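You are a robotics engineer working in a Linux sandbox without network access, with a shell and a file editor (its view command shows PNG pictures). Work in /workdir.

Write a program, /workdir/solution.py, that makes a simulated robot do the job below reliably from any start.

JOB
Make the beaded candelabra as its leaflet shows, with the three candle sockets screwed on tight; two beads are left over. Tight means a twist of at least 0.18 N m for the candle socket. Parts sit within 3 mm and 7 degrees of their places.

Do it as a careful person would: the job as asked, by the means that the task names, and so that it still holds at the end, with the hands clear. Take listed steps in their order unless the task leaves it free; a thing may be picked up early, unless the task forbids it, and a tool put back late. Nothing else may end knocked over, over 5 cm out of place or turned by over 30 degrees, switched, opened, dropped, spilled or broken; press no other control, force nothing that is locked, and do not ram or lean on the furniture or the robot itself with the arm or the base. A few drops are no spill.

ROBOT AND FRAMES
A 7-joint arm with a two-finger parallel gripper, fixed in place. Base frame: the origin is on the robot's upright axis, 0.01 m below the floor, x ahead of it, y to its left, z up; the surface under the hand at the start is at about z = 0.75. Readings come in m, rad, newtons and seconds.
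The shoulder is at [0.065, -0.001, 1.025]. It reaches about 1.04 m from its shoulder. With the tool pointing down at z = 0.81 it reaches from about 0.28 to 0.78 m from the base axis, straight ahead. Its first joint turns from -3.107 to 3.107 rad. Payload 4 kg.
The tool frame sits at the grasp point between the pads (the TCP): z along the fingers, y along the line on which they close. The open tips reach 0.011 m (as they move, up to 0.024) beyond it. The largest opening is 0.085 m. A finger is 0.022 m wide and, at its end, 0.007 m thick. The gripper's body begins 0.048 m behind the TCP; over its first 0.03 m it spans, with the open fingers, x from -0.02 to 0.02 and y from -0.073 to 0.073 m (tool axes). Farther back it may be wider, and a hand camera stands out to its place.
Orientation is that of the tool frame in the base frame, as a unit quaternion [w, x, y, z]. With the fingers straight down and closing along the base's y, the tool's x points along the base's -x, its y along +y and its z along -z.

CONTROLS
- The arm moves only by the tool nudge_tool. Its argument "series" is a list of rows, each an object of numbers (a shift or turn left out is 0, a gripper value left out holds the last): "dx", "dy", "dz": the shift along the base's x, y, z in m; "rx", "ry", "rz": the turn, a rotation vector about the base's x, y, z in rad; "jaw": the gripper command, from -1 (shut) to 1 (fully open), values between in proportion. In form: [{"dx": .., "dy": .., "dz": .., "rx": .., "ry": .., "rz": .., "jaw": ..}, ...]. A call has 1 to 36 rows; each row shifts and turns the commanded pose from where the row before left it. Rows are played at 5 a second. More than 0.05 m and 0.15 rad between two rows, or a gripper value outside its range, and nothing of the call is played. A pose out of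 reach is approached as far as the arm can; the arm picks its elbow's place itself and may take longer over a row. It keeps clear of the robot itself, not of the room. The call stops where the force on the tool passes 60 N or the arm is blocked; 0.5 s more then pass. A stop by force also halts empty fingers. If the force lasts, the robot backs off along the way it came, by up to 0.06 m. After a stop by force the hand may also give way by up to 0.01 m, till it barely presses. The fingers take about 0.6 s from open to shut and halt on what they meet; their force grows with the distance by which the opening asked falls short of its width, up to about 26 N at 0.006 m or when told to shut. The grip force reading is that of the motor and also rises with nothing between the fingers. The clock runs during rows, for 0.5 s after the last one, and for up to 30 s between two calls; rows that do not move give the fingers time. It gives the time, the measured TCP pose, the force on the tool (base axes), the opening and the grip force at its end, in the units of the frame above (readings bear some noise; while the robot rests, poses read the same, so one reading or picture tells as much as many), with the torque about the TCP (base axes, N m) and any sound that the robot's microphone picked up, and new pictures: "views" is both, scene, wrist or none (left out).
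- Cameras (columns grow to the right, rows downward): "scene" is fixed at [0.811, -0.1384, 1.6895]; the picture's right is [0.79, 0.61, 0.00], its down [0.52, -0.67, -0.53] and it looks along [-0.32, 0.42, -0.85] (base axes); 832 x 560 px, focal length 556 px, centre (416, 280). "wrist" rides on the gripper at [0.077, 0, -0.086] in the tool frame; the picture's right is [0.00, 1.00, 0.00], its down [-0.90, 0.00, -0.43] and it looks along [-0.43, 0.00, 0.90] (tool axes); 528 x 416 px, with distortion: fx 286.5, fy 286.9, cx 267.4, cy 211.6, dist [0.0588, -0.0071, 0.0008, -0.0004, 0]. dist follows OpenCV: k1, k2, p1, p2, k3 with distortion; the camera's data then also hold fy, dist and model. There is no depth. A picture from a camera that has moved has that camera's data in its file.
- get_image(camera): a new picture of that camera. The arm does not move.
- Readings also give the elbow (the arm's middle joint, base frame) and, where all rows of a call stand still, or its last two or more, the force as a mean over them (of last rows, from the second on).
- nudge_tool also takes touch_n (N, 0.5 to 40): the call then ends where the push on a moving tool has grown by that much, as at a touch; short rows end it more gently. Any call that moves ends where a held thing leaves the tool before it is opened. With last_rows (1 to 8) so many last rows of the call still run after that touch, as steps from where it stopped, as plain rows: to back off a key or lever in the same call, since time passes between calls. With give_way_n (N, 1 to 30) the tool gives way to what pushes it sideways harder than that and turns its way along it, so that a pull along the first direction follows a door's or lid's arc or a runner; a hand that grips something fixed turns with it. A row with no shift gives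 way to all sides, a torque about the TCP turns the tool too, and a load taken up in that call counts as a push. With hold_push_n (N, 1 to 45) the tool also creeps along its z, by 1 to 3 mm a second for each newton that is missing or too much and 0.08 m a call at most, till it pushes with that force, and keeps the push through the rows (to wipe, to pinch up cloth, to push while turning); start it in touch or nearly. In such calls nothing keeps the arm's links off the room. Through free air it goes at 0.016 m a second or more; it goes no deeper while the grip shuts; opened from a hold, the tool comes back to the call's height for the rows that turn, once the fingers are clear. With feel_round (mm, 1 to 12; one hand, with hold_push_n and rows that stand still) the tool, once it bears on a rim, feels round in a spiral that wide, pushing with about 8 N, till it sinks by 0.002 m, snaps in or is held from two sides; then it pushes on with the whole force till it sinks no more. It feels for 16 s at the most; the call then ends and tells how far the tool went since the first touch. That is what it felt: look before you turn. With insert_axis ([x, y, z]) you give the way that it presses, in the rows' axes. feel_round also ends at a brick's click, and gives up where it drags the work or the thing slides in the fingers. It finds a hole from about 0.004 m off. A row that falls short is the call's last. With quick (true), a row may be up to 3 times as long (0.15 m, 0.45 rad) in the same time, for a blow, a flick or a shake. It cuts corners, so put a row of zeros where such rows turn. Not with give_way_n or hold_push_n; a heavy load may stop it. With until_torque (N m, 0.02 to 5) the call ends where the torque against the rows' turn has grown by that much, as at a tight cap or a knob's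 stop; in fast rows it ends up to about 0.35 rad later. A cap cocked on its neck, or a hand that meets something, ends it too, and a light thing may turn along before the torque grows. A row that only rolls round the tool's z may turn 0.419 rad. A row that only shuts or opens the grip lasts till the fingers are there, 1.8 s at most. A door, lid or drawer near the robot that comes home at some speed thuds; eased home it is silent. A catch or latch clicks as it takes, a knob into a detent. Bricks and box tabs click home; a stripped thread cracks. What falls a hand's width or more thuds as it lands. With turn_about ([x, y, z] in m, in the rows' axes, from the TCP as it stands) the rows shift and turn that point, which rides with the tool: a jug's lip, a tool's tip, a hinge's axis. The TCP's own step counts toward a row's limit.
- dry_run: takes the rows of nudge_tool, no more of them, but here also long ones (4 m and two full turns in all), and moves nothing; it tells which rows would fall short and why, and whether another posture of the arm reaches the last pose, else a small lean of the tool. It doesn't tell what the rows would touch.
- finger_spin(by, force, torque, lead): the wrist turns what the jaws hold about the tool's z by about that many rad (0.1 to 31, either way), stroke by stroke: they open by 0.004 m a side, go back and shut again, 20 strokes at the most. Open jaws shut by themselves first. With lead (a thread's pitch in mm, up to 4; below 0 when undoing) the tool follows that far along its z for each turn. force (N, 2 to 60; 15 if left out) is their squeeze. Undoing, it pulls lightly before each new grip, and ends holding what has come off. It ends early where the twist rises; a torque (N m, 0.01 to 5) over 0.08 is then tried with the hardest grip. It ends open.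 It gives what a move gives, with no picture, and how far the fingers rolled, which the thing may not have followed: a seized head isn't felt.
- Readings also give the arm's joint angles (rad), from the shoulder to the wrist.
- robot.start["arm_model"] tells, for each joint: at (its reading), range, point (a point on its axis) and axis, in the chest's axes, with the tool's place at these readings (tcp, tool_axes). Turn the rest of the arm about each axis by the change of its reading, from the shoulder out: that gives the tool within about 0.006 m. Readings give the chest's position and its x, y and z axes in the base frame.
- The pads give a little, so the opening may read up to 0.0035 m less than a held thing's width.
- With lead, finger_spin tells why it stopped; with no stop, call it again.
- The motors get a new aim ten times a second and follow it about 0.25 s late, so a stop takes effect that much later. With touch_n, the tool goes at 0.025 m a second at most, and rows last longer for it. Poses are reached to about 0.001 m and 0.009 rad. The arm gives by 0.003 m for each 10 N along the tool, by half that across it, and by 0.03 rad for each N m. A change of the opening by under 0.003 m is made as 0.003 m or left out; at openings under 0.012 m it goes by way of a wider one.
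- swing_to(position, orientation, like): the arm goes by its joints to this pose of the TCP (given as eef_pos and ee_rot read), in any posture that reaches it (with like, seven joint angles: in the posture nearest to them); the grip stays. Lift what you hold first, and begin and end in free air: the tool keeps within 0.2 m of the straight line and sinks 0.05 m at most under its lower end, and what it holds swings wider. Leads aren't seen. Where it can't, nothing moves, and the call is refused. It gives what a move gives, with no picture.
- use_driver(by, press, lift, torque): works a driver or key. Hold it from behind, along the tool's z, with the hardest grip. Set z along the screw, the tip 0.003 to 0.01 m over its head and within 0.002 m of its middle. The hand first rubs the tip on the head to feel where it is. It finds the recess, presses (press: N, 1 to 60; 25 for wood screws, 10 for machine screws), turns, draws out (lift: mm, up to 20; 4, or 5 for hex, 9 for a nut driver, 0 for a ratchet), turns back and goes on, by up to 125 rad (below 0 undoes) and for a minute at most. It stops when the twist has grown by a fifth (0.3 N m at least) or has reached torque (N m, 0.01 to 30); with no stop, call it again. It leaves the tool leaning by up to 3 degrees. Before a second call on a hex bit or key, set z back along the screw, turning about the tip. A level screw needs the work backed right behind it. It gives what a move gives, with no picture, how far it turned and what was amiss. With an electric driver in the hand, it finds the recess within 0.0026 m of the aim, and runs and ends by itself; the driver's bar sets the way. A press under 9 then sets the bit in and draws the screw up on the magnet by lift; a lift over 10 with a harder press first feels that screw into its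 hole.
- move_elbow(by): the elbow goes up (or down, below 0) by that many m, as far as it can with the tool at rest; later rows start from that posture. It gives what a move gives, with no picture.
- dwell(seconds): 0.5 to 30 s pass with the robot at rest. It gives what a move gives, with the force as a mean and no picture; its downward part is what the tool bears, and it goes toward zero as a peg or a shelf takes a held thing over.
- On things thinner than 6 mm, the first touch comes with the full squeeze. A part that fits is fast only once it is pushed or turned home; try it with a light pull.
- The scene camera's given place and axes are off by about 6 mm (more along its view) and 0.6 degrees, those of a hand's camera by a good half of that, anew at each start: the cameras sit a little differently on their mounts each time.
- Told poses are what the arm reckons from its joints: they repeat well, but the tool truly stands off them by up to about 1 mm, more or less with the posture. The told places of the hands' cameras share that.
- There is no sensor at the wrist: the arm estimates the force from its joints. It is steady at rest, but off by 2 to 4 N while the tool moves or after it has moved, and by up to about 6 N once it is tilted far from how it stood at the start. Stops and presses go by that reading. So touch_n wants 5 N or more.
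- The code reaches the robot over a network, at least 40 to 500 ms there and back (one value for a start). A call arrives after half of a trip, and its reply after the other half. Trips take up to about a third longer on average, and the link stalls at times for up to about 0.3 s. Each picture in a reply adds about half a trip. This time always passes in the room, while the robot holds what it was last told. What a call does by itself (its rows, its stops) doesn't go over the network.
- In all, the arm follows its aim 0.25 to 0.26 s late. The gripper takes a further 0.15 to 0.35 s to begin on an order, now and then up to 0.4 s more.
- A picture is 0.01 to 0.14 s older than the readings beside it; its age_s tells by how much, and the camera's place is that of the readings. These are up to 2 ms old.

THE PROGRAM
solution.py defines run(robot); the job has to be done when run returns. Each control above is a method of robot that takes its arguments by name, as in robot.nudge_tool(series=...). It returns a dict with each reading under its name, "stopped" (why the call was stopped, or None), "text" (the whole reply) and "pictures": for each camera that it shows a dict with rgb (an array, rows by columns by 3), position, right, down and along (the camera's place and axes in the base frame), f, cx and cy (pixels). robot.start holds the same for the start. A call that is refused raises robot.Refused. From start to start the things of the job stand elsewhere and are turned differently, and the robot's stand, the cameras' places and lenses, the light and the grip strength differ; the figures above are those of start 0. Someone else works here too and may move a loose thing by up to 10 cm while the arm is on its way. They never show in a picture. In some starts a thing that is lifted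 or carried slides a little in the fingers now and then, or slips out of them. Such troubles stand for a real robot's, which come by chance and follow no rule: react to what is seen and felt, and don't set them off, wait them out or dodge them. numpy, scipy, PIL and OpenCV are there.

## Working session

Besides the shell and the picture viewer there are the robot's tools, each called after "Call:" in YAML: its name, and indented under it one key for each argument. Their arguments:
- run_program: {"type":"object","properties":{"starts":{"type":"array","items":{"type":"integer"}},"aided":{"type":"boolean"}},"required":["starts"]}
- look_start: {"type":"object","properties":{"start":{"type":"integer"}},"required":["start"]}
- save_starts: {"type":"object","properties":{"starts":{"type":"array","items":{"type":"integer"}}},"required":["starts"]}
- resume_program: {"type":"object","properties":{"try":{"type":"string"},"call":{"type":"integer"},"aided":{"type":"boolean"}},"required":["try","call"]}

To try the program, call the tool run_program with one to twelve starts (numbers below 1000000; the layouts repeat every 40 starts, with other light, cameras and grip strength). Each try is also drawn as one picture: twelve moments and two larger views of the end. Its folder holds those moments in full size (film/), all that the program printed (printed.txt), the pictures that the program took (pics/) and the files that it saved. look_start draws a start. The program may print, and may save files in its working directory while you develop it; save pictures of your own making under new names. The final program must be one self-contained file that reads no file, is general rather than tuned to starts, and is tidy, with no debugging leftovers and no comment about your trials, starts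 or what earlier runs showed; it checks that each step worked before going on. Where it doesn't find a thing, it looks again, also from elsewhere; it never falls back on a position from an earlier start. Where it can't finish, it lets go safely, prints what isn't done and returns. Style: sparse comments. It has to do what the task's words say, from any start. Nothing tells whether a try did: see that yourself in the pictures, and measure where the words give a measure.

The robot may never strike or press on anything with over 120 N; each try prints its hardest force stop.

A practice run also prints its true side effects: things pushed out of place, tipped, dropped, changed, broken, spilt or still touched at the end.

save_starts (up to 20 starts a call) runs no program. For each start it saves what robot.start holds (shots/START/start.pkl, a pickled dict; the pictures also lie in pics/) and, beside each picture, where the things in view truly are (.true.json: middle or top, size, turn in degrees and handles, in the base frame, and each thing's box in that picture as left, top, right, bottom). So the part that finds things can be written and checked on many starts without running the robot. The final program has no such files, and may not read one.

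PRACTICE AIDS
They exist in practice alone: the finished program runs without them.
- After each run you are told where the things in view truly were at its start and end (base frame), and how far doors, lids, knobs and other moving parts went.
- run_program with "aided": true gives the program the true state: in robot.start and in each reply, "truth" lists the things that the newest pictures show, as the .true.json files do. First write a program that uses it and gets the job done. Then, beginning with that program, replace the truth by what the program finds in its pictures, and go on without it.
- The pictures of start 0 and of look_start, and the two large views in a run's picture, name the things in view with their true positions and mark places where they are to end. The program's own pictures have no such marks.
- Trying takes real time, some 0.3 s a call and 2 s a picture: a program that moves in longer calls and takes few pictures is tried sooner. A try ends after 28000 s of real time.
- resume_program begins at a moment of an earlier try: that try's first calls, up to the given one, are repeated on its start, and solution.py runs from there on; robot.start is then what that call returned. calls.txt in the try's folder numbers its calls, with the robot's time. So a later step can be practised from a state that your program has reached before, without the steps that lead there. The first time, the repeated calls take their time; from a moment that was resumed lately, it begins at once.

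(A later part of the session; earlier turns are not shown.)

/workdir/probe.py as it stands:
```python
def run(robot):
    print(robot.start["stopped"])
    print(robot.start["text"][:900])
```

View /workdir/v/a.png

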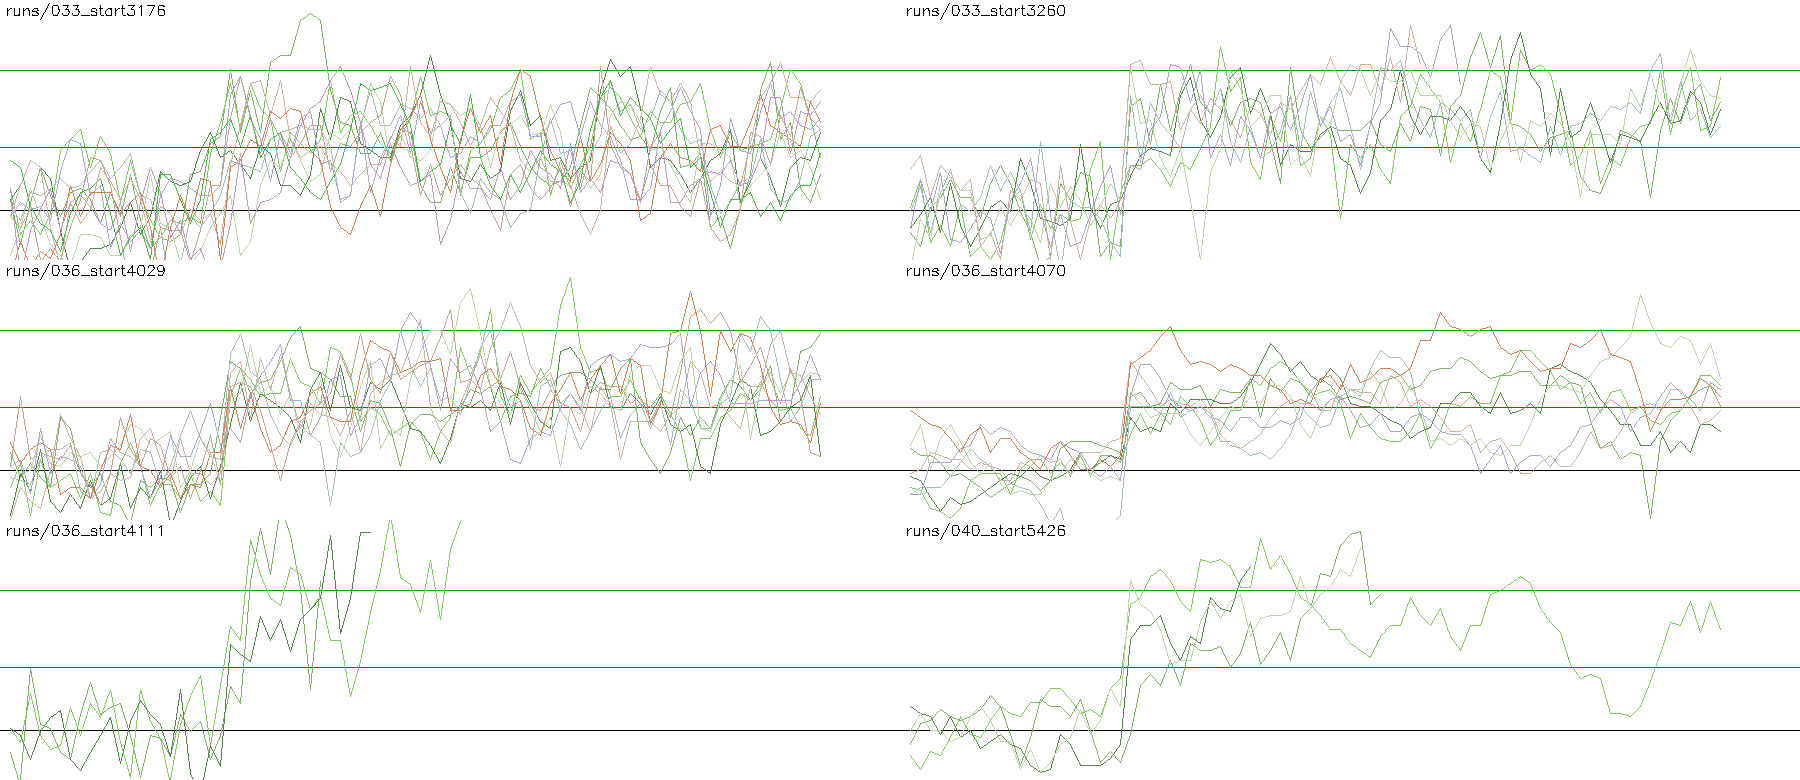

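```bash
cd /workdir && grep -n "SOCKET =\|PAN =" -A3 src/p*.py | cut -c1-200; ls -la --time-style=full-iso exp*.py probe.py | awk '{print $5,$7,$9}'; grep -l "ft_torque\|twist\|finger_spin" exp*.py probe.py t*.py; ls runs | sed 's/_.*//' | uniq -c | tr '\n' ' '; for f in $(grep -l "ft_torque\|twist\|finger_spin" exp*.py probe.py); do echo "== $f"; cat $f | cut -c1-220 | head -70; done
```

```text
src/p2_model.py:49:PAN = Shape("drip pan", [lathe([(10, -6), (25.8, -3.9), (27.25, 6)])], [(4.45, -1.2, 1), (4.45, -6, -1)])
src/p2_model.py:50:SOCKET = Shape("socket", [lathe([(12.4, -18.5), (13.4, -17.5), (13.4, 16.5)]), lathe([(14.3, 16.5), (14.3, 18.5)])],
src/p2_model.py-51-               [(4, -18.5, -1), (10.85, 18.5, 1)])
src/p2_model.py-52-ROD_PITCH, ROD_TOPS, PLATE = 0.085, (0.125, 0.174, 0.125), 0.02
src/p2_model.py-53-BASE = Shape("base", [np.vstack([lathe([(41.7, 0), (41.7, PLATE * 1000)], (x, 0)) for x in (-85, 85)])]
910 23:33:34.477902355 exp0.py
1371 23:50:41.144235143 exp1.py
1997 08:34:04.596948437 exp10.py
516 10:42:26.197539077 exp11.py
482 23:55:26.079279388 exp2.py
1222 01:11:00.951470661 exp3.py
1633 01:46:59.850484765 exp4.py
749 02:15:41.889098043 exp5.py
1191 04:35:19.745598232 exp6.py
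1487 06:10:51.708229481 exp7.py
2476 07:59:33.816660121 exp8.py
1733 08:22:25.569510204 exp9.py
87 20:41:30.176244066 probe.py
exp10.py
exp3.py
exp8.py
exp9.py
t15.py
t29.py
t30.py
t36.py
t40.py
t9.py
      1 003       1 004       1 005       1 006       1 007       1 008       3 009      10 010       4 011       1 012       6 013      10 014      12 015       1 016       1 017      12 018       1 019       1 020       1 021       1 022       1 023       1 024       1 025       1 026       8 027       1 028       6 029      10 030      12 031      12 032       2 033       1 034       1 035       4 036      12 037       1 038       1 039       3 040      12 041       1 042 == exp10.py

def run(r):
    robot=Spy(r); robot.cut=140
    if 'arm_model' not in r.start: r.start['arm_model']=MODEL
    arm=Arm(robot)
    def yaw():
        arm.call('nudge_tool',series=[{'dx':0}],views='wrist'); T=arm.reply['truth']
        if isinstance(T,dict): T=T.get('things') or [t for v in T.values() for t in (v['things'] if isinstance(v,dict) else v)]
        s=min((t for t in T if 'socket' in t['name']),key=lambda t:norm(t['centre']-arm.tool.pos)); return s['yaw'],s['centre'],[t['yaw'] for t in T if 'bead' in t['name']][:2]
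    def spin(tq,by=20):
        for _ in range(3):
            s=arm.spin(by=by,lead=1.25,torque=tq)
            if s: break
        print('Q spin',tq,s,arm.reply['fingers rolled'],arm.reply['strokes'],yaw())
    try:
        spin(.15); P=np.array(yaw()[1]); B=yaw_of(P)
        def go(z,y): arm.move(pose(P+z*UP,downward(B+y)))
        def stroke(z,y,turn,n):
            go(z,y); a=arm.aim; arm.grip(0); w=arm.width,arm.reply['gripper_force']
            arm.follow(between(a,pose(a.pos,rot(turn*UP)@a.rot),n)); w2=arm.width; F=arm.reply['force'],arm.reply['ft_torque'][2]
            arm.grip(.04); Y=yaw(); print('Q stroke',z,turn,n,w,w2,F,Y); P[:2]=Y[1][:2]
        def sat(z,grip,step,n):
            go(z,.8); T=[]; D=[]
            if grip: arm.grip(0)
            for i in range(n):
                arm.follow([pose(arm.aim.pos,rot(-step*UP)@arm.aim.rot)]); T.append(arm.reply['ft_torque'][2]); D.append(rotvec(arm.tool.rot@arm.aim.rot.T)[2]*1000)
            arm.grip(.04); print('Q sat',z,grip,step,np.round([np.mean(T[2:]),np.std(T)/n**.5,np.mean(D[2:]),np.std(D)/n**.5],3),yaw())
        for y in (.9,0,.45): stroke(.015,y,-.9,7)
        for _ in range(2): sat(.015,True,.04,50); sat(.015,False,.04,50)
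        for z in (.018,.020,.021,.022,.023,.025):
            stroke(z,.9,-.9,7); stroke(z,0,-.9,20)
        sat(.022,True,.04,50); sat(.022,False,.04,50)
    except Exception:
        import traceback; print(traceback.format_exc())
    robot.save()
== exp3.py
main=run
JOBS=[]; _init=Job.__init__
def _i(s,r): _init(s,r); JOBS.append(s)
Job.__init__=_i
def probe(job,robot):
    arm=job.arm; sp=job.space
    job.todo=[STEPS[-1]]; sp.built.pop()
    def state(tag):
        arm.view(); tr=[t for t in arm.reply.get('truth',[]) if 'socket' in t['name'] and norm(t['centre']-arm.tool.pos)<.03]
        print('PROBE',tag,round(yaw_of(arm.tool.rot[:,0]),4),arm.reply['ft_torque'][2],[(t['yaw'],t['centre'][2]) for t in tr]); return arm.reply['ft_torque'][2]
    job.take_on_rod(1,0)
    for sign,lim,n in ((-1,.25,12),(1,9,12)):
        t0=state('gripped')
        for i in range(n):
            arm.follow([pose(arm.aim.pos,rot(sign*.011*UP)@arm.aim.rot)])
            if abs(state(sign)-t0)>lim: break
        arm.grip(.04); state('open'); arm.grip(0)
    arm.spin(by=-17,lead=-1.25,torque=.7); arm.spin(by=-3,lead=-1.25,torque=.7); arm.grip(.04); state('loose')
    job.free_hand(); job.mount_next(1); print('PROBE redone')
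def run(r):
    robot=Spy(r)
    try:
        main(robot)
        if not JOBS[0].todo and int(abs(r.start['eef_pos'][0])*1e4)%2: probe(JOBS[0],robot)
    except Exception as e:
        import traceback; print(traceback.format_exc())
    finally: robot.save()
== exp8.py
def run(r):
    robot=Spy(r); robot.cut=140
    if 'arm_model' not in r.start: r.start['arm_model']=MODEL
    arm=Arm(robot)
    def yaw():
        arm.call('nudge_tool',series=[{'dx':0}],views='wrist'); T=arm.reply['truth']
        if isinstance(T,dict): T=T.get('things') or [t for v in T.values() for t in (v['things'] if isinstance(v,dict) else v)]
        s=min((t for t in T if 'socket' in t['name']),key=lambda t:norm(t['centre']-arm.tool.pos)); return s['yaw'],s['centre']
    def spin(tq,by=20):
        for _ in range(3):
            s=arm.spin(by=by,lead=1.25,torque=tq)
            if s: break
        print('Q spin',tq,s,arm.reply['fingers rolled'],arm.reply['strokes'],yaw())
    def probe(n,step,grip=True,stop=.3):
        if grip: arm.grip(0)
        y0=yaw_of(arm.tool.rot[:,0]); a0=arm.aim; out=[]
        for i in range(n):
            arm.follow([pose(arm.aim.pos,rot(-step*UP)@arm.aim.rot)])
            y=yaw()[0] if grip else 0; out.append((round(np.degrees(wrap(yaw_of(arm.tool.rot[:,0])-y0)),1),arm.reply['ft_torque'][2],y))
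        print('Q probe',grip,out); arm.grip(.041); print('Q open',arm.reply['ft_torque'],yaw()); arm.move(a0)
    try:
        spin(.15); P=np.array([.516,-.142,0]); B=yaw_of(P)
        def go(z,y): arm.move(pose(P+z*UP,downward(B+y)))
        def stroke(z,y,turn,n):
            go(z,y); a=arm.aim; arm.grip(0); w=arm.width
            arm.follow(between(a,pose(a.pos,rot(turn*UP)@a.rot),n)); w2=arm.width; F=arm.reply['force']
            arm.grip(.04); Y=yaw(); print('Q stroke',z,turn,n,w,w2,F,Y); P[:2]=Y[1][:2]
        for z in (.890,.894,.898,.902,.906):
            stroke(z,.9,-.9,7); stroke(z,0,-.9,7); stroke(z,-.9,-.9,20)
            stroke(.896,-.6,1.2,9); stroke(.896,.9,-.7,7)
        for y in (0,.4):
            go(.908,y); arm.grip(0); out=[]
            while arm.tool.pos[2]>.893 and len(out)<16:
                arm.follow([shifted(arm.aim,-.002*UP)]); out.append((round((arm.tool.pos[2]-arm.aim.pos[2])*1000,1),arm.tool.pos[2],arm.reply['force'][2]))
            print('Q push',out); arm.follow([shifted(arm.aim,(arm.tool.pos[2]-arm.aim.pos[2])*UP)]); arm.grip(.04); print('Q free',arm.reply['force'])
        go(.908,0); out=[]
        for _ in range(6): arm.follow([shifted(arm.aim,-.002*UP)]); out.append((round((arm.tool.pos[2]-arm.aim.pos[2])*1000,1),arm.reply['force'][2]))
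        print('Q open',out)
    except Exception:
        import traceback; print(traceback.format_exc())
    robot.save()
== exp9.py

def run(r):
    robot=Spy(r); robot.cut=140
    if 'arm_model' not in r.start: r.start['arm_model']=MODEL
    arm=Arm(robot)
    def yaw():
        arm.call('nudge_tool',series=[{'dx':0}],views='wrist'); T=arm.reply['truth']
        if isinstance(T,dict): T=T.get('things') or [t for v in T.values() for t in (v['things'] if isinstance(v,dict) else v)]
        s=min((t for t in T if 'socket' in t['name']),key=lambda t:norm(t['centre']-arm.tool.pos)); return s['yaw'],s['centre'],[t['yaw'] for t in T if 'bead' in t['name']][:2]
    def spin(tq,by=20):
        for _ in range(3):
            s=arm.spin(by=by,lead=1.25,torque=tq)
            if s: break
        print('Q spin',tq,s,arm.reply['fingers rolled'],arm.reply['strokes'],yaw())
    try:
        spin(.15); P=np.array([.516,-.142,0]); B=yaw_of(P)
        def go(z,y): arm.move(pose(P+z*UP,downward(B+y)))
        def stroke(z,y,turn,n):
            go(z,y); a=arm.aim; arm.grip(0); w=arm.width
            arm.follow(between(a,pose(a.pos,rot(turn*UP)@a.rot),n)); w2=arm.width; F=arm.reply['force']
            arm.grip(.04); Y=yaw(); print('Q stroke',z,turn,n,w,w2,F,Y); P[:2]=Y[1][:2]
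        def press(op,f,turn,n):
            arm.rise_to(.925); go(.925,.4); arm.grip(op); go(.921,.4); a=arm.aim
            s=arm.follow([a]*5+between(a,pose(a.pos,rot(turn*UP)@a.rot),n),hold_push_n=f,views='both'); o=(s,arm.tool.pos,arm.width,arm.reply['force'],arm.reply['ft_torque'])
            arm.aim=arm.tool; arm.adrift=True; arm.rise_to(.93); print('Q press',op,f,o,yaw())
        stroke(.892,.9,-.9,7); stroke(.892,0,-.9,20)
        for f in (15,22,30,38,45): press(0.0,f,-.7,10)
    except Exception:
        import traceback; print(traceback.format_exc())
    robot.save()
```

```bash
cd /workdir && grep -h " finge " runs/0*/printed.txt | grep -v "w=0.0[0-9]*  {" | sed 's/.*finge 0 //; s/t=.*w=[0-9.]* //; s/ real=.*//' | sed "s/'by': [0-9.-]*, //; s/{'fingers.*//" | sort | uniq -c | sort -rn | head -20; ls runs/*/log.pkl | wc -l
```

```text
    107 {'lead': 1.25, 'torque': 0.35} the twist at the wrist rose to the torque asked for 
     94 {'lead': 1.25, 'torque': 0.15} the twist at the wrist rose to the torque asked for 
     24 {'lead': 1.25, 'torque': 0.15000000000000002} the twist at the wrist rose to the torque asked for 
      7 {'lead': 1.25, 'torque': 0.23} the twist at the wrist rose to the torque asked for 
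      2 {'lead': 1.25, 'torque': 0.35} the jaws are shut, and hold nothing 
      2 {'lead': 1.25, 'torque': 0.35} it turns too hard, or the strokes slip, at about 0.33 N m 
      2 {'lead': 1.25, 'torque': 0.35} it turns too hard, or the strokes slip, at about 0.26 N m 
      2 {'lead': 1.25, 'torque': 0.09} the twist at the wrist rose to the torque asked for 
      2 {'lead': 1.25, 'torque': 0.05} the twist at the wrist rose to the torque asked for 
      1 {'lead': 1.25, 'torque': 0.3} the twist at the wrist rose to the torque asked for 
      1 {'lead': 1.25, 'torque': 0.35} it turns too hard, or the strokes slip, at about 0.34 N m 
      1 {'lead': 1.25, 'torque': 0.35} it turns too hard, or the strokes slip, at about 0.32 N m 
      1 {'lead': 1.25, 'torque': 0.35} it turns too hard, or the strokes slip, at about 0.29 N m 
      1 {'lead': 1.25, 'torque': 0.35} it turns too hard, or the strokes slip, at about 0.27 N m 
      1 {'lead': 1.25, 'torque': 0.2} the twist at the wrist rose to the torque asked for 
      1 {'lead': 1.25, 'torque': 0.26} the twist at the wrist rose to the torque asked for 
      1 {'lead': 1.25, 'torque': 0.19} the twist at the wrist rose to the torque asked for 
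      1 {'lead': 1.25, 'torque': 0.17} the twist at the wrist rose to the torque asked for 
      1 {'lead': 1.25, 'torque': 0.13} the twist at the wrist rose to the torque asked for 
98
```

```bash
cd /workdir && for d in $(grep -l "^Q " runs/0*/printed.txt); do echo "== $d"; grep "^Q " $d | cut -c1-260 | sed 's/array//g; s/  */ /g'; done | head -130; for d in runs/027* runs/029*; do echo $d $(grep -h "^twists" $d/printed.txt | sed 's/twists //' | tr '\n' ' ' | cut -c1-150); done
```

```text
== runs/016_start12/printed.txt
Q home [ 0.99 0.27 -0.01 1.5 0.11 1.3 0. ] [0.1269, 0.0919, 1.4299] [0.324 0.357 1.06 ]
Q end [ 1.57 0.39 0.43 1.35 -0.24 1.52 -2.92] [0.0661, 0.163, 1.4131] [0.155 0.433 1.061]
Q elbow [ 1.57 0.39 0.43 1.35 -0.24 1.52 -2.91] [0.0661, 0.163, 1.4131] [0.155 0.433 1.061]
Q home [1. 0.27 0.01 1.5 0.1 1.3 0. ] [0.125, 0.0909, 1.4301] [0.324 0.357 1.061]
Q end [ 1.58 0.39 0.45 1.36 -0.24 1.52 -2.91] [0.0641, 0.1621, 1.4129] [0.156 0.433 1.061]
Q swing [ 1.29 0.38 0.01 1.35 -0.09 1.49 -3.05] [0.107, 0.1471, 1.416] [0.156 0.433 1.061]
Q home [1.01 0.27 0.02 1.5 0.09 1.3 0. ] [0.1239, 0.0911, 1.431] [0.324 0.356 1.061]
Q end [ 1.58 0.39 0.45 1.36 -0.25 1.52 -2.91] [0.064, 0.1628, 1.413] [0.156 0.433 1.061]
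Q roll [ 1.54 0.41 0.36 1.32 -0.19 1.55 -2.56] [0.071, 0.1691, 1.4101] [0.156 0.433 1.061]
Q home [ 1.18 0.61 -0.02 1.14 0.11 1.21 -0.01] [0.1553, 0.2188, 1.371] [0.306 0.555 1.014]
Q end [ 1.58 1.03 0.4 0.32 -0.44 2.02 -3.06] [0.061, 0.3611, 1.2412] [0.059 0.607 1.014]
Q elbow [ 1.58 1.03 0.39 0.32 -0.43 2.02 -3.06] [0.0619, 0.3609, 1.241] [0.059 0.607 1.013]
Q home [ 1.17 0.6 -0.04 1.15 0.13 1.2 -0.01] [0.157, 0.217, 1.3718] [0.306 0.554 1.014]
Q end [ 1.58 1.02 0.38 0.32 -0.41 2.02 -3.06] [0.062, 0.361, 1.242] [0.059 0.606 1.014]
Q swing [ 1.58 1.02 0.37 0.32 -0.41 2.01 -3.07] [0.062, 0.361, 1.242] [0.059 0.607 1.014]
Q home [ 1.18 0.6 -0.03 1.14 0.12 1.21 -0.01] [0.1563, 0.219, 1.3711] [0.307 0.554 1.013]
Q end [ 1.58 1.03 0.42 0.3 -0.46 2.03 -3.06] [0.061, 0.363, 1.2372] [0.059 0.607 1.012]
Q roll [ 1.56 1.06 -0.04 0.23 0.01 2.06 -2.75] [0.07, 0.3679, 1.229] [0.059 0.606 1.012]
Q home [ 0.87 0. -0.02 2. 0.09 0.7 0.01] [0.0651, -0.003, 1.4463] [0.336 0.315 1.036]
Q end [ 1.35 0.62 0.24 1.14 -0.16 1.85 -2.97] [0.1199, 0.2371, 1.3669] [0.183 0.401 1.035]
Q elbow [ 1.34 0.62 0.23 1.14 -0.16 1.85 -2.97] [0.1199, 0.2371, 1.3669] [0.183 0.401 1.035]
Q home [ 0.86 0. -0.04 2. 0.1 0.7 -0. ] [0.0639, -0.0041, 1.4458] [0.335 0.315 1.036]
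Q end [ 1.35 0.61 0.24 1.14 -0.15 1.85 -2.97] [0.1191, 0.237, 1.3679] [0.184 0.401 1.036]
Q swing [ 1.24 0.61 0.03 1.13 -0.07 1.84 -3.06] [0.143, 0.2269, 1.3692] [0.184 0.4 1.037]
Q home [ 0.8 0. -0.09 2. 0.1 0.7 -0. ] [0.0649, -0.0031, 1.4459] [0.336 0.316 1.036]
Q end [ 1.33 0.61 0.2 1.14 -0.14 1.85 -2.98] [0.1232, 0.2351, 1.3681] [0.183 0.401 1.036]
Q roll [ 1.39 0.61 0.13 1.14 0.02 1.84 -2.7 ] [0.1088, 0.2371, 1.3691] [0.182 0.401 1.036]
== runs/017_start12/printed.txt
Q begin [ 1.79 0.32 0.78 1.63 -0.03 1.3 -1.62] [0.0359, 0.1359, 1.4231] [0.251 0.354 1.03 ] stopped in row 1: the arm was blocked (arm near the robot's body); the commanded pose is now the measured one
Q swing [ 1.22 0.28 -0. 1.6 0.2 1.32 -1.87] [0.105, 0.1079, 1.429] [0.251 0.354 1.03 ] None
Q up [ 1.22 0.25 -0. 1.54 0.2 1.4 -1.86] [0.1009, 0.097, 1.4319] [0.25 0.354 1.06 ] None
Q back [ 1.77 0.32 0.75 1.62 -0.02 1.3 -1.63] [0.0401, 0.135, 1.423] [0.251 0.354 1.03 ] None
Q up [ 1.78 0.3 0.75 1.55 0. 1.39 -1.64] [0.041, 0.1251, 1.426] [0.25 0.355 1.061] None
Q back [ 1.77 0.32 0.74 1.62 -0.01 1.3 -1.64] [0.0401, 0.1351, 1.4229] [0.251 0.355 1.03 ] None
Q pitch [ 1.67 0.37 0.36 1.59 0.35 1.39 -2.01] [0.051, 0.1551, 1.4159] [0.251 0.355 1.031] None
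Q back [ 1.78 0.32 0.75 1.63 -0.02 1.3 -1.64] [0.039, 0.134, 1.4229] [0.25 0.354 1.03 ] None
Q roll [ 1.74 0.24 0.66 1.7 0.05 1.2 -1.31] [0.0489, 0.1029, 1.4331] [0.251 0.353 1.031] None
Q back [ 1.78 0.32 0.75 1.62 -0.02 1.3 -1.63] [0.0391, 0.1341, 1.423] [0.251 0.354 1.031] None
Q cw [ 1.68 0.36 0.68 1.56 -0.04 1.39 -2. ] [0.05, 0.1519, 1.4171] [0.251 0.354 1.03 ] None
Q back [ 1.78 0.32 0.75 1.63 -0.02 1.3 -1.64] [0.039, 0.1347, 1.4229] [0.251 0.354 1.03 ] None
Q turn [ 1.61 0.33 0.82 1.63 -0.04 1.3 -1.61] [0.0609, 0.1411, 1.421] [0.318 0.309 1.03 ] None
== runs/019_start19/printed.txt
Q hover [ 0.73 0.29 -0.29 2.22 0.43 0.35 -0.57] [ 0.97 0.27 0. 2.23 0.18 0.32 -0.33] 1.0
Q grip [ 0.9 0.45 -0.07 2.23 0.56 0.16 -0.7 ] [ 0.96 0.45 0. 2.24 0.41 0.14 -0.56] 0.8
Q rest [ 0.9 0.49 -0.39 1.91 0.33 0.46 -0.17] [ 1.18 0.46 0. 1.92 -0.11 0.45 0.23] 0.2
Q home [ 1.09 0.65 -0.2 1.39 0.13 1.12 -0.2 ] [ 1.21 0.63 0. 1.4 -0. 1.11 -0.1 ] 1.0
Q hover [ 1.12 0.61 -0.24 2.19 1.23 1.03 0.39] [1.31 0.58 0. 2.2 1.17 0.9 0.46] 0.5
Q grip [ 1.05 0.72 -0.17 2.22 1.43 0.94 0.28] [1.18 0.7 0. 2.22 1.39 0.83 0.3 ] 0.7
Q rest [-0.14 0.85 0.07 1.52 -0.85 1.28 -0.75] [-0.19 0.85 0. 1.51 -0.81 1.25 -0.77] 0.7
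Q home [ 0.35 0.61 0.02 1.45 -0.02 1.09 -0.02] [ 0.35 0.6 0. 1.46 -0. 1.08 -0.04] 0.7
Q hover [ 1.06 0.38 -0.17 2.29 1.23 0.64 0.85] [1.2 0.37 0. 2.3 1.18 0.57 0.9 ] 1.0
Q grip [ 1.03 0.54 -0.09 2.29 1.54 0.55 0.59] [1.1 0.53 0. 2.3 1.54 0.5 0.59] 1.0
Q rest [ 0.15 1.06 0.12 0.8 -0.42 1.77 -0.56] [ 0.11 1.06 0. 0.81 -0.33 1.75 -0.6 ] 1.5
Q home [ 0.4 0.6 0.1 1.46 -0.06 1.08 0.02] [ 0.35 0.6 0. 1.46 -0. 1.08 -0.04] 1.2
Q hover [ 0.1 0.24 -0.25 2.28 0.39 0.37 2.52] [0.32 0.22 0. 2.28 0.21 0.36 2.7 ] 1.7
Q grip [ 0.26 0.41 -0.05 2.31 0.56 0.16 2.36] [0.3 0.41 0. 2.31 0.47 0.15 2.45] 1.3
Q rest [ 0.41 0.89 0.27 1.04 -0.25 1.52 -0.1 ] [ 0.3 0.88 0. 1.05 -0.07 1.49 -0.22] 2.2
Q home [ 0.49 0.61 0.24 1.46 -0.16 1.09 0.09] [ 0.35 0.6 0. 1.46 -0. 1.08 -0.04] 1.8
Q hover [ 1.53 0.53 -0.47 2.17 1.33 0.91 -2.46] [ 1.89 0.47 0. 2.19 1.21 0.69 -2.37] 2.8
Q grip [ 1.63 0.63 -0.2 2.18 1.5 0.73 -2.58] [ 1.79 0.61 0. 2.19 1.46 0.62 -2.58] 1.6
Q rest [ 1.57 0.75 -0.22 1.61 0.93 1.12 -2.25] [ 1.71 0.73 0. 1.62 0.79 1.03 -2.17] 2.0
Q home [ 1.03 0.69 -0.38 1.35 0.26 1.15 -0.3 ] [ 1.25 0.65 0. 1.36 -0. 1.13 -0.1 ] 1.6
Q hover [ 0.44 0.6 -0.22 2.13 -1.12 0.74 -0.64] [ 0.6 0.58 0. 2.14 -1.21 0.86 -0.56] 2.0
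Q grip [ 0.5 0.73 -0.3 2.14 -1.31 0.6 -0.48] [ 0.72 0.7 0. 2.15 -1.42 0.79 -0.41] 2.0
Q rest [ 1.55 1.01 -0.24 1.12 0.81 1.59 0.72] [1.66 1. 0. 1.13 0.64 1.51 0.81] 1.3
Q home [ 1.09 0.65 -0.2 1.38 0.14 1.13 -0.21] [ 1.21 0.63 0. 1.4 -0. 1.11 -0.1 ] 1.3
Q hover [ 0.21 0.22 -0.11 2.28 -0.35 0.49 1.08] [ 0.31 0.21 0. 2.29 -0.41 0.49 1.13] 1.2
Q grip [ 0.21 0.4 -0.17 2.33 -0.48 0.25 1.19] [ 0.35 0.39 0. 2.34 -0.7 0.28 1.41] 1.6
Q rest [ 0.49 0.47 0.28 1.88 -0.38 0.59 0.62] [ 0.29 0.46 0. 1.88 -0.14 0.55 0.4 ] 1.3
Q home [ 0.6 0.62 0.44 1.47 -0.28 1.11 0.2 ] [ 0.35 0.6 0. 1.46 -0. 1.08 -0.04] 0.8
Q hover [ 1.25 0.3 -0.06 2.26 -0.22 0.15 0.33] [ 1.31 0.3 0. 2.26 -0.36 0.15 0.47] 1.7
Q grip [ 1.23 0.49 -0.12 2.24 -0.22 -0.03 0.34] [ 1.32 0.49 0. 2.25 0.99 -0.06 -0.88] 1.1
Q rest [ 0.69 0.57 -0.42 1.85 -0.28 0.52 1.16] [ 0.99 0.52 0. 1.86 -0.67 0.6 1.5 ] 1.4
Q home [ 1.3 0.65 0.1 1.36 -0.07 1.13 -0.04] [ 1.25 0.65 0. 1.36 -0. 1.13 -0.1 ] 1.7
Q hover [ 0.85 0.32 0.05 2.33 -1.24 0.43 -1.13] [ 0.81 0.32 0. 2.33 -1.25 0.41 -1.13] 1.8
Q grip [ 0.86 0.5 -0.02 2.32 -1.72 0.35 -0.68] [ 0.89 0.49 0. 2.33 1.39 -0.37 2.48] 1.3
Q rest [1.46 1.01 0.02 0.89 0.32 1.64 0.71] [1.46 1.01 0. 0.89 0.35 1.64 0.69] 1.1
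Q home [ 1.29 0.64 0.14 1.4 -0.09 1.12 -0.02] [ 1.21 0.63 0. 1.4 -0. 1.11 -0.1 ] 0.8
Q hover [ 1.34 0.22 0.23 2.29 0.12 0.34 -0.41] [ 1.16 0.23 0. 2.29 0.31 0.34 -0.62] 1.6
Q grip [ 1.28 0.41 0.19 2.32 0.09 0.12 -0.39] [ 1.14 0.41 0. 2.32 0.72 0.15 -1.02] 1.0
Q rest [ 1.71 0.31 0.49 2.19 0.22 0.5 -1.15] [ 1.32 0.3 0. 2.18 0.52 0.57 -1.46] 0.9
Q home [ 1.09 0.35 0.06 1.89 -0.02 0.9 -0.09] [ 1.05 0.36 0. 1.89 -0. 0.9 -0.12] 0.7
Q hover [ 0.73 0.24 0.27 2.27 -0.12 0.33 0.01] [ 0.51 0.24 0. 2.26 0.12 0.34 -0.23] 1.6
Q grip [ 0.61 0.43 0.14 2.28 -0.2 0.13 0.09] [ 0.51 0.43 0. 2.28 0.28 0.14 -0.4 ] 0.9
Q rest [ 0.42 0.44 0.12 1.94 -0.17 0.47 0.21] [ 0.34 0.44 0. 1.94 -0.03 0.46 0.07] 2.3
Q home [ 0.44 0.6 0.16 1.46 -0.1 1.09 0.05] [ 0.35 0.6 0. 1.46 -0. 1.08 -0.04] 1.9
Q hover [ 0.34 0.34 0.36 2.26 -1.2 0.47 -1.33] [ 0.05 0.33 0. 2.26 -1.07 0.35 -1.45] 2.3
Q grip [ 0.32 0.51 0.29 2.25 -1.59 0.42 -0.98] [ 0.11 0.5 0. 2.25 1.53 -0.28 2.2 ] 2.2
Q rest [ 0.11 1.06 -0.23 0.79 -0.05 1.72 -0.56] [ 0.19 1.04 0. 0.81 -0.22 1.73 -0.47] 2.4
Q home [ 0.15 0.63 -0.32 1.44 0.2 1.1 -0.2 ] [ 0.35 0.6 0. 1.46 0. 1.08 -0.04] 2.1
Q hover [ 0.09 0.3 -0.36 2.27 0.63 0.22 -0.65] [ 0.4 0.28 0. 2.27 0.09 0.19 -0.13] 2.4
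Q grip [ 0.4 0.46 0.02 2.27 0.75 0. -0.79] [ 0.4 0.46 0. 2.27 1.06 0.02 -1.1 ] 2.6
Q rest [ 0.6 0.45 0.08 1.98 0.51 0.46 -1.13] [ 0.55 0.45 0. 1.98 0.6 0.48 -1.22] 3.0
Q home [ 0.12 0.64 -0.38 1.44 0.25 1.1 -0.23] [ 0.35 0.6 0. 1.46 -0. 1.08 -0.04] 2.5
Q hover [ 0.08 0.32 -0.52 2.18 0.15 0.41 0.22] [ 0.52 0.27 0. 2.2 -0.27 0.42 0.63] 3.4
Q grip [ 0.26 0.48 -0.35 2.22 0.26 0.22 0.12] [ 0.54 0.44 0. 2.23 -0.46 0.23 0.81] 2.9
Q rest [ 0.2 0.46 -0.17 1.91 0.13 0.5 -0.07] [ 0.34 0.45 0. 1.91 -0.03 0.49 0.07] 2.3
Q home [ 0.25 0.61 -0.15 1.44 0.09 1.09 -0.11] [ 0.35 0.6 0. 1.46 -0. 1.08 -0.04] 2.1
== runs/020_start28/printed.txt
Q spin 0.09 the twist at the wrist rose to the torque asked for 7.854 5 (32.0, [0.5, -0.217, 0.757])
Q probe False [(-2.9, 0.12, 0), (-5.7, -0.06, 0), (-8.9, -0.16, 0), (-11.3, 0.01, 0)]
Q open [0.16, 0.04, 0.02] (32.0, [0.5, -0.217, 0.757])
Q probe True [(-3.0, -0.11, 32.0), (-5.6, -0.07, 32.0), (-8.5, 0.03, 32.0), (-11.4, 0.11, 32.0), (-14.4, 0.02, 32.0), (-17.0, 0.1, 32.0), (-19.9, 0.02, 32.0), (-22.7, 0.03, 32.0), (-25.6, 0.0, 32.0), (-28.2, 0.17, 32.0), (-31.5, 0.09, 32.0), (-34.2, 0.24, 32.0
Q open [0.24, -0.05, -0.02] (32.0, [0.5, -0.217, 0.757])
Q undo None (32.0, [0.5, -0.217, 0.757])
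Q spin 0.15 the twist at the wrist rose to the torque asked for 1.955 3 (32.0, [0.5, -0.217, 0.757])
Q undo None (32.0, [0.5, -0.217, 0.757])
Q spin 0.19 the twist at the wrist rose to the torque asked for 2.758 3 (32.0, [0.5, -0.217, 0.757])
Q undo None (32.0, [0.5, -0.217, 0.757])
Q spin 0.23 the twist at the wrist rose to the torque asked for 2.566 4 (32.0, [0.5, -0.217, 0.757])
Q undo None (32.0, [0.5, -0.217, 0.757])
Q spin 0.23 the twist at the wrist rose to the torque asked for 2.566 4 (32.0, [0.5, -0.217, 0.757])
Q probe True [(-1.1, 0.09, 32.0), (-2.9, 0.05, 32.0), (-4.7, -0.01, 32.0), (-6.3, 0.07, 32.0), (-8.4, -0.02, 32.0), (-10.1, -0.07, 32.0), (-11.6, 0.11, 32.0), (-13.3, 0.01, 32.0)]
Q open [0.22, -0.06, -0.18] (32.0, [0.5, -0.217, 0.757])
== runs/021_start28/printed.txt
Q start (149.0, [0.516, -0.142, 0.877])
Q spin 0.05 the twist at the wrist rose to the torque asked for 8.919 7 (-14.0, [0.516, -0.142, 0.876])
Q spin 0.09 the twist at the wrist rose to the torque asked for 0.035 2 (-34.0, [0.516, -0.142, 0.876])
Q spin 0.13 the twist at the wrist rose to the torque asked for 0.279 2 (-34.0, [0.516, -0.142, 0.876])
Q spin 0.17 the twist at the wrist rose to the torque asked for 0.035 2 (-38.0, [0.516, -0.142, 0.876])
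Q spin 0.2 the twist at the wrist rose to the torque asked for 3.735 5 (-40.0, [0.516, -0.142, 0.876])
Q spin 0.23 the twist at the wrist rose to the torque asked for 0.035 2 (-40.0, [0.516, -0.142, 0.876])
Q spin 0.23 the twist at the wrist rose to the torque asked for 2.356 3 (-45.0, [0.504, -0.144, 0.876])
Q spin 0.26 the twist at the wrist rose to the torque asked for 0.035 2 (-51.0, [0.503, -0.144, 0.876])
Q undo None (82.0, [0.505, -0.159, 0.876])
Q spin 0.15 the twist at the wrist rose to the torque asked for 2.059 3 (-41.0, [0.505, -0.159, 0.876])
Q undo None (-172.0, [0.505, -0.159, 0.876])
Q spin 0.23 the twist at the wrist rose to the torque asked for 4.363 4 (-49.0, [0.505, -0.159, 0.876])
Q undo None (176.0, [0.505, -0.159, 0.876])
runs/027_start12 [0.353] [0.35] [0.334]
runs/027_start18 [0.385] [0.374] [0.501]
runs/027_start19 [0.344] [0.363] [0.32]
runs/027_start28 [0.324] [0.153] [0.153 0.335] [0.337]
runs/027_start35 [0.345] [0.335] [0.34]
runs/027_start36 [0.325] [0.41] [0.342]
runs/027_start38 [0.349] [0.322] [0.328]
runs/027_start39 [0.388] [0.345] [0.339]
runs/029_start16 [0.417] [0.421] [0.42]
runs/029_start2 [0.258] [0.258 0.287] [0.258 0.287 0.339] [0.355] [0.355 0.202] [0.355 0.202 0.304] [0.275] [0.275 0.275] [0.275 0.275 0.364]
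runs/029_start28 [0.371] [0.371 0.289] [0.371 0.289 0.224] [0.303] [0.303 0.372] [0.303 0.372 0.337] [0.227] [0.227 0.178] [0.227 0.178 0.36 ] [0.227 0.178 0.36 0.325
runs/029_start29 [0.452] [0.411] [0.402]
runs/029_start32 [0.414] [0.416] [0.404]
runs/029_start35 [0.333] [0.333 0.387] [0.333 0.387 0.351] [0.329] [0.329 0.404] [0.37] [0.37 0.341] [0.37 0.341 0.421]
```

```bash
cd /workdir && cmp solution.py final_d.py && echo same; for d in runs/02[2-68]*/printed.txt; do echo "== $d"; grep "^Q " $d | cut -c1-200 | sed 's/array//g; s/  */ /g; s/the twist at the wrist rose to the torque asked for/rose/'; done | head -120
```

```text
same
== runs/022_start28/printed.txt
Q stroke -0.6 16 0.03 True -14.7 0.0411 
Q stroke -0.6 16 0.06 True -2.9 0.0411 
Q stroke -0.6 16 0.1 True -1.2 0.0411 
Q stroke -0.6 6 0.03 True -29.0 0.0411 
Q stroke -0.6 6 0.06 True -28.8 0.0411 
Q stroke -0.6 6 0.1 True -2.0 0.0411 
Q stroke -0.6 3 0.03 True -3.3 0.0411 
Q stroke -0.6 3 0.06 True -22.6 0.0411 
Q stroke -0.6 3 0.1 True -11.4 0.0411 
Q spin 0.15 rose 9.442 6 (-35.0, [0.516, -0.142, 0.876])
Q stroke -0.6 16 0.35 True -10.0 0.0266 (-36.0, [0.516, -0.142, 0.876])
Q stroke -0.6 16 0.35 True -8.6 0.0266 (-36.0, [0.516, -0.142, 0.876])
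Q stroke -0.6 16 0.35 True -5.7 0.0266 (-36.0, [0.516, -0.142, 0.876])
Q stroke -0.6 6 0.35 True -11.5 0.0266 (-36.0, [0.516, -0.142, 0.876])
Q stroke -0.6 6 0.35 False -34.4 0.0266 (-38.0, [0.516, -0.142, 0.876])
Q stroke -0.6 6 0.35 True -5.3 0.0263 (-38.0, [0.516, -0.142, 0.876])
Q stroke -0.6 3 0.35 True -19.2 0.0263 (-40.0, [0.516, -0.142, 0.876])
Q stroke -0.6 3 0.35 False -34.4 0.0266 (-40.0, [0.516, -0.142, 0.876])
Q stroke -0.6 3 0.35 True -19.8 0.0266 (-40.0, [0.516, -0.142, 0.876])
Q stroke -0.6 2 0.35 False -33.9 0.0266 (-40.0, [0.516, -0.142, 0.876])
Q stroke -0.6 2 0.35 False -34.0 0.0266 (-41.0, [0.516, -0.142, 0.876])
Q stroke 0.4 3 2 False 23.2 0.0266 (-40.0, [0.516, -0.142, 0.876])
Q stroke 0.4 3 2 False 23.1 0.0266 (-40.0, [0.516, -0.142, 0.876])
Q stroke 0.4 3 2 False 23.0 0.0266 (-40.0, [0.516, -0.142, 0.876])
Q stroke -0.6 6 0.35 False -34.2 0.0266 (-41.0, [0.516, -0.142, 0.876])
Q stroke -0.6 6 0.35 True -12.8 0.0266 (-40.0, [0.516, -0.142, 0.876])
Q stroke -0.6 6 0.35 False -34.0 0.0266 (-41.0, [0.516, -0.142, 0.876])
Q stroke -0.6 6 0.35 True -9.3 0.0266 (-41.0, [0.516, -0.142, 0.876])
Q stroke -0.6 6 0.35 True -28.7 0.0266 (-41.0, [0.516, -0.142, 0.876])
Q stroke -0.6 6 0.35 True -10.0 0.0266 (-41.0, [0.516, -0.142, 0.876])
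== runs/023_start28/printed.txt
Q spin 0.15 rose 9.442 6 (-35.0, [0.516, -0.142, 0.876])
Q stroke 0.89 -0.9 7 0.0266 0.0266 [-1.8, 1.1, -0.2] (-39.0, [0.516, -0.142, 0.876])
Q stroke 0.89 -0.9 7 0.0266 0.0266 [0.6, -0.6, 0.6] (-39.0, [0.516, -0.142, 0.876])
Q stroke 0.89 -0.9 20 0.0266 0.0266 [1.6, 0.0, 0.3] (-39.0, [0.516, -0.142, 0.876])
Q stroke 0.896 1.2 9 0.0274 0.0274 [-0.3, -0.4, 0.8] (29.0, [0.516, -0.142, 0.876])
Q stroke 0.896 -0.7 7 0.0274 0.0274 [0.8, -1.0, 0.8] (-10.0, [0.516, -0.142, 0.876])
Q stroke 0.894 -0.9 7 0.0278 0.0266 [-0.8, -1.8, 1.1] (-39.0, [0.516, -0.142, 0.876])
Q stroke 0.894 -0.9 7 0.0266 0.0266 [-0.9, -1.1, 1.2] (-39.0, [0.516, -0.142, 0.876])
Q stroke 0.894 -0.9 20 0.0266 0.0266 [0.6, 0.5, -0.7] (-39.0, [0.515, -0.142, 0.876])
Q stroke 0.896 1.2 9 0.0266 0.0266 [-0.9, 0.0, 0.8] (29.0, [0.515, -0.142, 0.876])
Q stroke 0.896 -0.7 7 0.0274 0.0274 [-0.2, -0.9, 0.6] (-11.0, [0.515, -0.142, 0.876])
Q stroke 0.898 -0.9 7 0.0278 0.0255 [-0.4, -0.9, 2.5] (-37.0, [0.515, -0.142, 0.876])
Q stroke 0.898 -0.9 7 0.0255 0.0255 [-1.0, 0.2, 1.4] (-45.0, [0.515, -0.142, 0.876])
Q stroke 0.898 -0.9 20 0.0255 0.0255 [1.2, -0.8, 3.3] (-53.0, [0.515, -0.142, 0.875])
Q stroke 0.896 1.2 9 0.0278 0.0266 [2.5, -0.7, 0.4] (-52.0, [0.515, -0.142, 0.875])
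Q stroke 0.896 -0.7 7 0.0278 0.0278 [-3.1, -0.8, 0.6] (-53.0, [0.515, -0.142, 0.875])
Q stroke 0.902 -0.9 7 0.0278 0.0274 [2.3, -1.5, -0.5] (-53.0, [0.515, -0.142, 0.875])
Q stroke 0.902 -0.9 7 0.0274 0.0266 [2.1, -1.6, -0.6] (-53.0, [0.515, -0.142, 0.875])
Q stroke 0.902 -0.9 20 0.0266 0.0255 [0.0, 1.2, 0.8] (-53.0, [0.515, -0.142, 0.875])
Q stroke 0.896 1.2 9 0.0278 0.0266 [-1.1, -1.3, 0.0] (-53.0, [0.515, -0.142, 0.875])
Q stroke 0.896 -0.7 7 0.0278 0.0278 [3.1, -2.4, 0.7] (-53.0, [0.515, -0.142, 0.875])
Q stroke 0.906 -0.9 7 0.0278 0.0274 [-0.5, -0.5, 0.9] (-53.0, [0.515, -0.142, 0.875])
Q stroke 0.906 -0.9 7 0.0274 0.0266 [-0.8, 0.7, 1.7] (-53.0, [0.515, -0.142, 0.875])
Q stroke 0.906 -0.9 20 0.0266 0.0255 [1.1, -0.8, 1.5] (-53.0, [0.515, -0.142, 0.875])
Q stroke 0.896 1.2 9 0.0278 0.0266 [-0.9, -2.0, -0.1] (-53.0, [0.515, -0.142, 0.875])
Q stroke 0.896 -0.7 7 0.0278 0.0278 [1.7, -1.7, 0.8] (-53.0, [0.514, -0.142, 0.875])
Q push [(1.6, 0.9076, 4.3), (3.6, 0.9076, 7.7), (4.6, 0.9066, 9.9), (4.9, 0.9049, 9.3), (4.2, 0.9022, 8.8), (4.5, 0.9005, 9.8), (4.9, 0.8989, 10.4), (5.0, 0.897, 9.6), (6.7, 0.8967, 12.0), (5.1, 0.893
Q free [-0.2, -1.3, 0.2]
Q push [(0.6, 0.9066, 1.8), (2.6, 0.9066, 5.7), (4.3, 0.9063, 8.8), (4.2, 0.9042, 9.6), (4.0, 0.902, 10.1), (4.5, 0.9005, 10.8), (4.7, 0.8987, 10.5), (5.5, 0.8975, 10.0), (6.7, 0.8967, 12.6), (8.7, 0.
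Q free [-1.4, -1.7, -1.8]
Q open [(0.1, -1.1), (-0.1, 0.0), (-0.2, 0.8), (-0.4, 0.4), (-0.5, 0.1), (-0.1, -0.7)]
== runs/024_start28/printed.txt
Q spin 0.15 rose 9.442 6 (-35.0, [0.516, -0.142, 0.876], [-32.0, -113.0])
Q stroke 0.892 -0.9 7 0.0266 0.0266 [-0.2, 0.1, 0.0] (-39.0, [0.516, -0.142, 0.876], [-32.0, -113.0])
Q stroke 0.892 -0.9 20 0.0266 0.0266 [0.9, -2.2, -0.4] (-39.0, [0.516, -0.142, 0.876], [-33.0, -113.0])
Q press 0.0 15 (None, ([ 0.519, -0.141, 0.917]), 0.0, [0.0, 1.3, 14.7], [0.06, -0.06, 0.08]) (-39.0, [0.516, -0.142, 0.876], [-33.0, -113.0])
Q press 0.0 22 (None, ([ 0.519, -0.141, 0.917]), 0.0, [-1.4, 3.0, 21.7], [0.12, -0.28, -0.04]) (-39.0, [0.516, -0.142, 0.876], [-33.0, -113.0])
Q press 0.0 30 (None, ([ 0.52 , -0.14 , 0.917]), 0.0, [-2.2, 5.2, 30.5], [0.21, 0.26, -0.02]) (-40.0, [0.516, -0.142, 0.876], [-32.0, -113.0])
Q press 0.0 38 (None, ([ 0.52 , -0.14 , 0.917]), 0.0, [-4.6, 3.9, 38.4], [0.13, 0.03, -0.09]) (-40.0, [0.516, -0.142, 0.876], [-32.0, -113.0])
Q press 0.0 45 (None, ([ 0.52 , -0.141, 0.917]), 0.0, [-7.3, 4.5, 46.2], [0.41, -0.18, 0.06]) (-40.0, [0.517, -0.142, 0.876], [-32.0, -113.0])
== runs/025_start28/printed.txt
Q spin 0.15 rose 9.442 6 (-35.0, [0.516, -0.142, 0.876], [-32.0, -113.0])
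Q stroke 0.015 -0.9 7 (0.0266, 20.0) 0.0266 ([-0.1, -1.9, 0.8], 0.0) (-39.0, [0.516, -0.142, 0.876], [-33.0, -113.0])
Q stroke 0.015 -0.9 7 (0.0266, 19.6) 0.0266 ([-0.2, 0.7, -0.6], 0.06) (-39.0, [0.516, -0.142, 0.876], [-33.0, -113.0])
Q stroke 0.015 -0.9 7 (0.0274, 19.6) 0.0274 ([0.2, 0.4, 0.0], 0.02) (-39.0, [0.516, -0.142, 0.876], [-33.0, -113.0])
Q sat 0.015 True 0.04 [0.1 0.011 2.739 0.406] (-42.0, [0.516, -0.142, 0.876], [-33.0, -113.0])
Q sat 0.015 False 0.04 [-0.056 0.011 -1.134 0.373] (-42.0, [0.516, -0.142, 0.876], [-33.0, -113.0])
Q sat 0.015 True 0.04 [0.059 0.011 6.952 0.393] (-44.0, [0.516, -0.142, 0.876], [-33.0, -113.0])
Q sat 0.015 False 0.04 [-0.102 0.014 3.589 0.369] (-44.0, [0.516, -0.142, 0.876], [-33.0, -113.0])
Q stroke 0.018 -0.9 7 (0.0274, 20.0) 0.0266 ([1.2, -2.9, 0.8], -0.01) (-44.0, [0.516, -0.142, 0.876], [-33.0, -113.0])
Q stroke 0.018 -0.9 20 (0.0266, 20.0) 0.0266 ([1.7, -0.8, 2.2], -0.06) (-44.0, [0.516, -0.142, 0.876], [-33.0, -113.0])
Q stroke 0.02 -0.9 7 (0.0274, 20.0) 0.0266 ([2.3, -3.0, 1.0], 0.11) (-46.0, [0.511, -0.142, 0.876], [-34.0, -114.0])
Q stroke 0.02 -0.9 20 (0.0266, 19.9) 0.0266 ([-1.3, -0.8, 0.3], -0.06) (-46.0, [0.511, -0.142, 0.876], [-35.0, -114.0])
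Q stroke 0.021 -0.9 7 (0.0274, 19.5) 0.0266 ([0.7, -3.1, 0.6], -0.07) (-46.0, [0.511, -0.142, 0.876], [-35.0, -114.0])
Q stroke 0.021 -0.9 20 (0.0266, 19.8) 0.0255 ([-0.2, 0.4, 3.6], -0.09) (-46.0, [0.511, -0.142, 0.876], [-35.0, -114.0])
Q stroke 0.022 -0.9 7 (0.0274, 19.7) 0.0266 ([-2.2, -4.1, -0.2], -0.22) (-46.0, [0.511, -0.142, 0.876], [-35.0, -114.0])
Q stroke 0.022 -0.9 20 (0.0266, 19.8) 0.0255 ([-0.1, -0.1, 0.7], -0.09) (-46.0, [0.511, -0.142, 0.876], [-35.0, -114.0])
Q stroke 0.023 -0.9 7 (0.0274, 20.0) 0.0266 ([-0.8, -0.5, 1.3], -0.07) (-46.0, [0.511, -0.142, 0.876], [-35.0, -114.0])
Q stroke 0.023 -0.9 20 (0.0266, 19.7) 0.0255 ([0.0, -0.4, -1.1], -0.19) (-46.0, [0.511, -0.142, 0.876], [-35.0, -114.0])
Q stroke 0.025 -0.9 7 (0.0274, 19.6) 0.0266 ([-2.4, -1.7, 0.3], -0.17) (-46.0, [0.511, -0.142, 0.876], [-35.0, -114.0])
Q stroke 0.025 -0.9 20 (0.0266, 20.3) 0.0255 ([0.9, -1.5, 0.3], -0.33) (-46.0, [0.511, -0.142, 0.876], [-35.0, -114.0])
Q sat 0.022 True 0.04 [0.097 0.021 5.949 0.695] (-48.0, [0.51, -0.142, 0.876], [-35.0, -115.0])
Q sat 0.022 False 0.04 [-0.064 0.011 3.039 0.332] (-48.0, [0.51, -0.142, 0.876], [-35.0, -115.0])
== runs/026_start17/printed.txt
Q spin 0.15 rose 9.652 6 (-67.0, [0.449, 0.361, 0.879], [-60.0, -146.0])
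Q stroke 0.015 -0.9 7 (0.0267, 43.9) 0.0267 ([0.5, 0.1, 0.0], 0.27) (-78.0, [0.449, 0.361, 0.879], [-60.0, -146.0])
Q stroke 0.015 -0.9 7 (0.0267, 44.3) 0.0267 ([-1.6, 1.4, 0.1], 0.49) (-78.0, [0.449, 0.361, 0.879], [-60.0, -146.0])
Q stroke 0.015 -0.9 7 (0.0273, 44.4) 0.0273 ([-0.8, -0.7, -0.4], 0.57) (-78.0, [0.449, 0.361, 0.879], [-60.0, -146.0])
Q sat 0.015 True 0.04 [ 0.506 0.02 17.05 0.608] (-83.0, [0.45, 0.361, 0.879], [-60.0, -147.0])
Q sat 0.015 False 0.04 [0.051 0.009 7.071 0.29 ] (-83.0, [0.45, 0.361, 0.879], [-60.0, -147.0])
Q sat 0.015 True 0.04 [ 0.507 0.019 21.489 0.672] (-86.0, [0.45, 0.361, 0.879], [-60.0, -147.0])
Q sat 0.015 False 0.04 [ 0.098 0.01 10.815 0.265] (-86.0, [0.45, 0.361, 0.879], [-60.0, -147.0])
Q stroke 0.018 -0.9 7 (0.0273, 43.7) 0.0273 ([0.4, -2.5, -0.1], 0.22) (-87.0, [0.45, 0.361, 0.879], [-61.0, -148.0])
Q stroke 0.018 -0.9 20 (0.0273, 44.5) 0.0264 ([0.1, 0.0, -0.6], 0.38) (-88.0, [0.45, 0.361, 0.879], [-61.0, -148.0])
Q stroke 0.02 -0.9 7 (0.0276, 43.9) 0.0273 ([-2.8, -2.0, 0.2], 0.41) (-88.0, [0.45, 0.361, 0.879], [-61.0, -148.0])
Q stroke 0.02 -0.9 20 (0.0273, 43.7) 0.0267 ([0.0, 0.4, -1.5], 0.51) (-89.0, [0.45, 0.361, 0.879], [-61.0, -148.0])
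Q stroke 0.021 -0.9 7 (0.0276, 44.2) 0.0273 ([-0.2, 1.1, -0.3], 0.41) (-90.0, [0.453, 0.363, 0.879], [-62.0, -150.0])
Q stroke 0.021 -0.9 20 (0.0273, 44.1) 0.0273 ([-2.4, 5.9, 0.0], 0.44) (-92.0, [0.456, 0.365, 0.879], [-64.0, -151.0])
Q stroke 0.022 -0.9 7 (0.0276, 44.0) 0.0261 ([0.9, -0.6, 1.3], 0.64) (-115.0, [0.455, 0.364, 0.879], [-86.0, -174.0])
Q stroke 0.022 -0.9 20 (0.0261, 44.4) 0.0261 ([-1.1, -1.1, 1.2], 0.44) (-166.0, [0.456, 0.363, 0.879], [-131.0, 141.0])
Q stroke 0.023 -0.9 7 (0.0267, 43.2) 0.0261 ([-1.1, -2.5, -0.5], 0.41) (157.0, [0.454, 0.361, 0.879], [-168.0, 104.0])
Q stroke 0.023 -0.9 20 (0.0264, 44.2) 0.0261 ([-2.9, -4.1, -0.8], 0.17) (149.0, [0.452, 0.359, 0.879], [-175.0, 96.0])
Q stroke 0.025 -0.9 7 (0.0267, 43.8) 0.0261 ([2.9, -2.9, -1.8], -0.14) (148.0, [0.453, 0.357, 0.879], [-176.0, 96.0])
Q stroke 0.025 -0.9 20 (0.0261, 44.2) 0.0255 ([0.6, 2.7, -0.8], 0.39) (145.0, [0.454, 0.357, 0.879], [-179.0, 93.0])
Q sat 0.022 True 0.04 [ 0.484 0.034 20.251 1.028] (119.0, [0.452, 0.356, 0.879], [160.0, 71.0])
Q sat 0.022 False 0.04 [ 0.097 0.011 11.238 0.305] (119.0, [0.452, 0.356, 0.879], [160.0, 71.0])
== runs/028_start19/printed.txt
```

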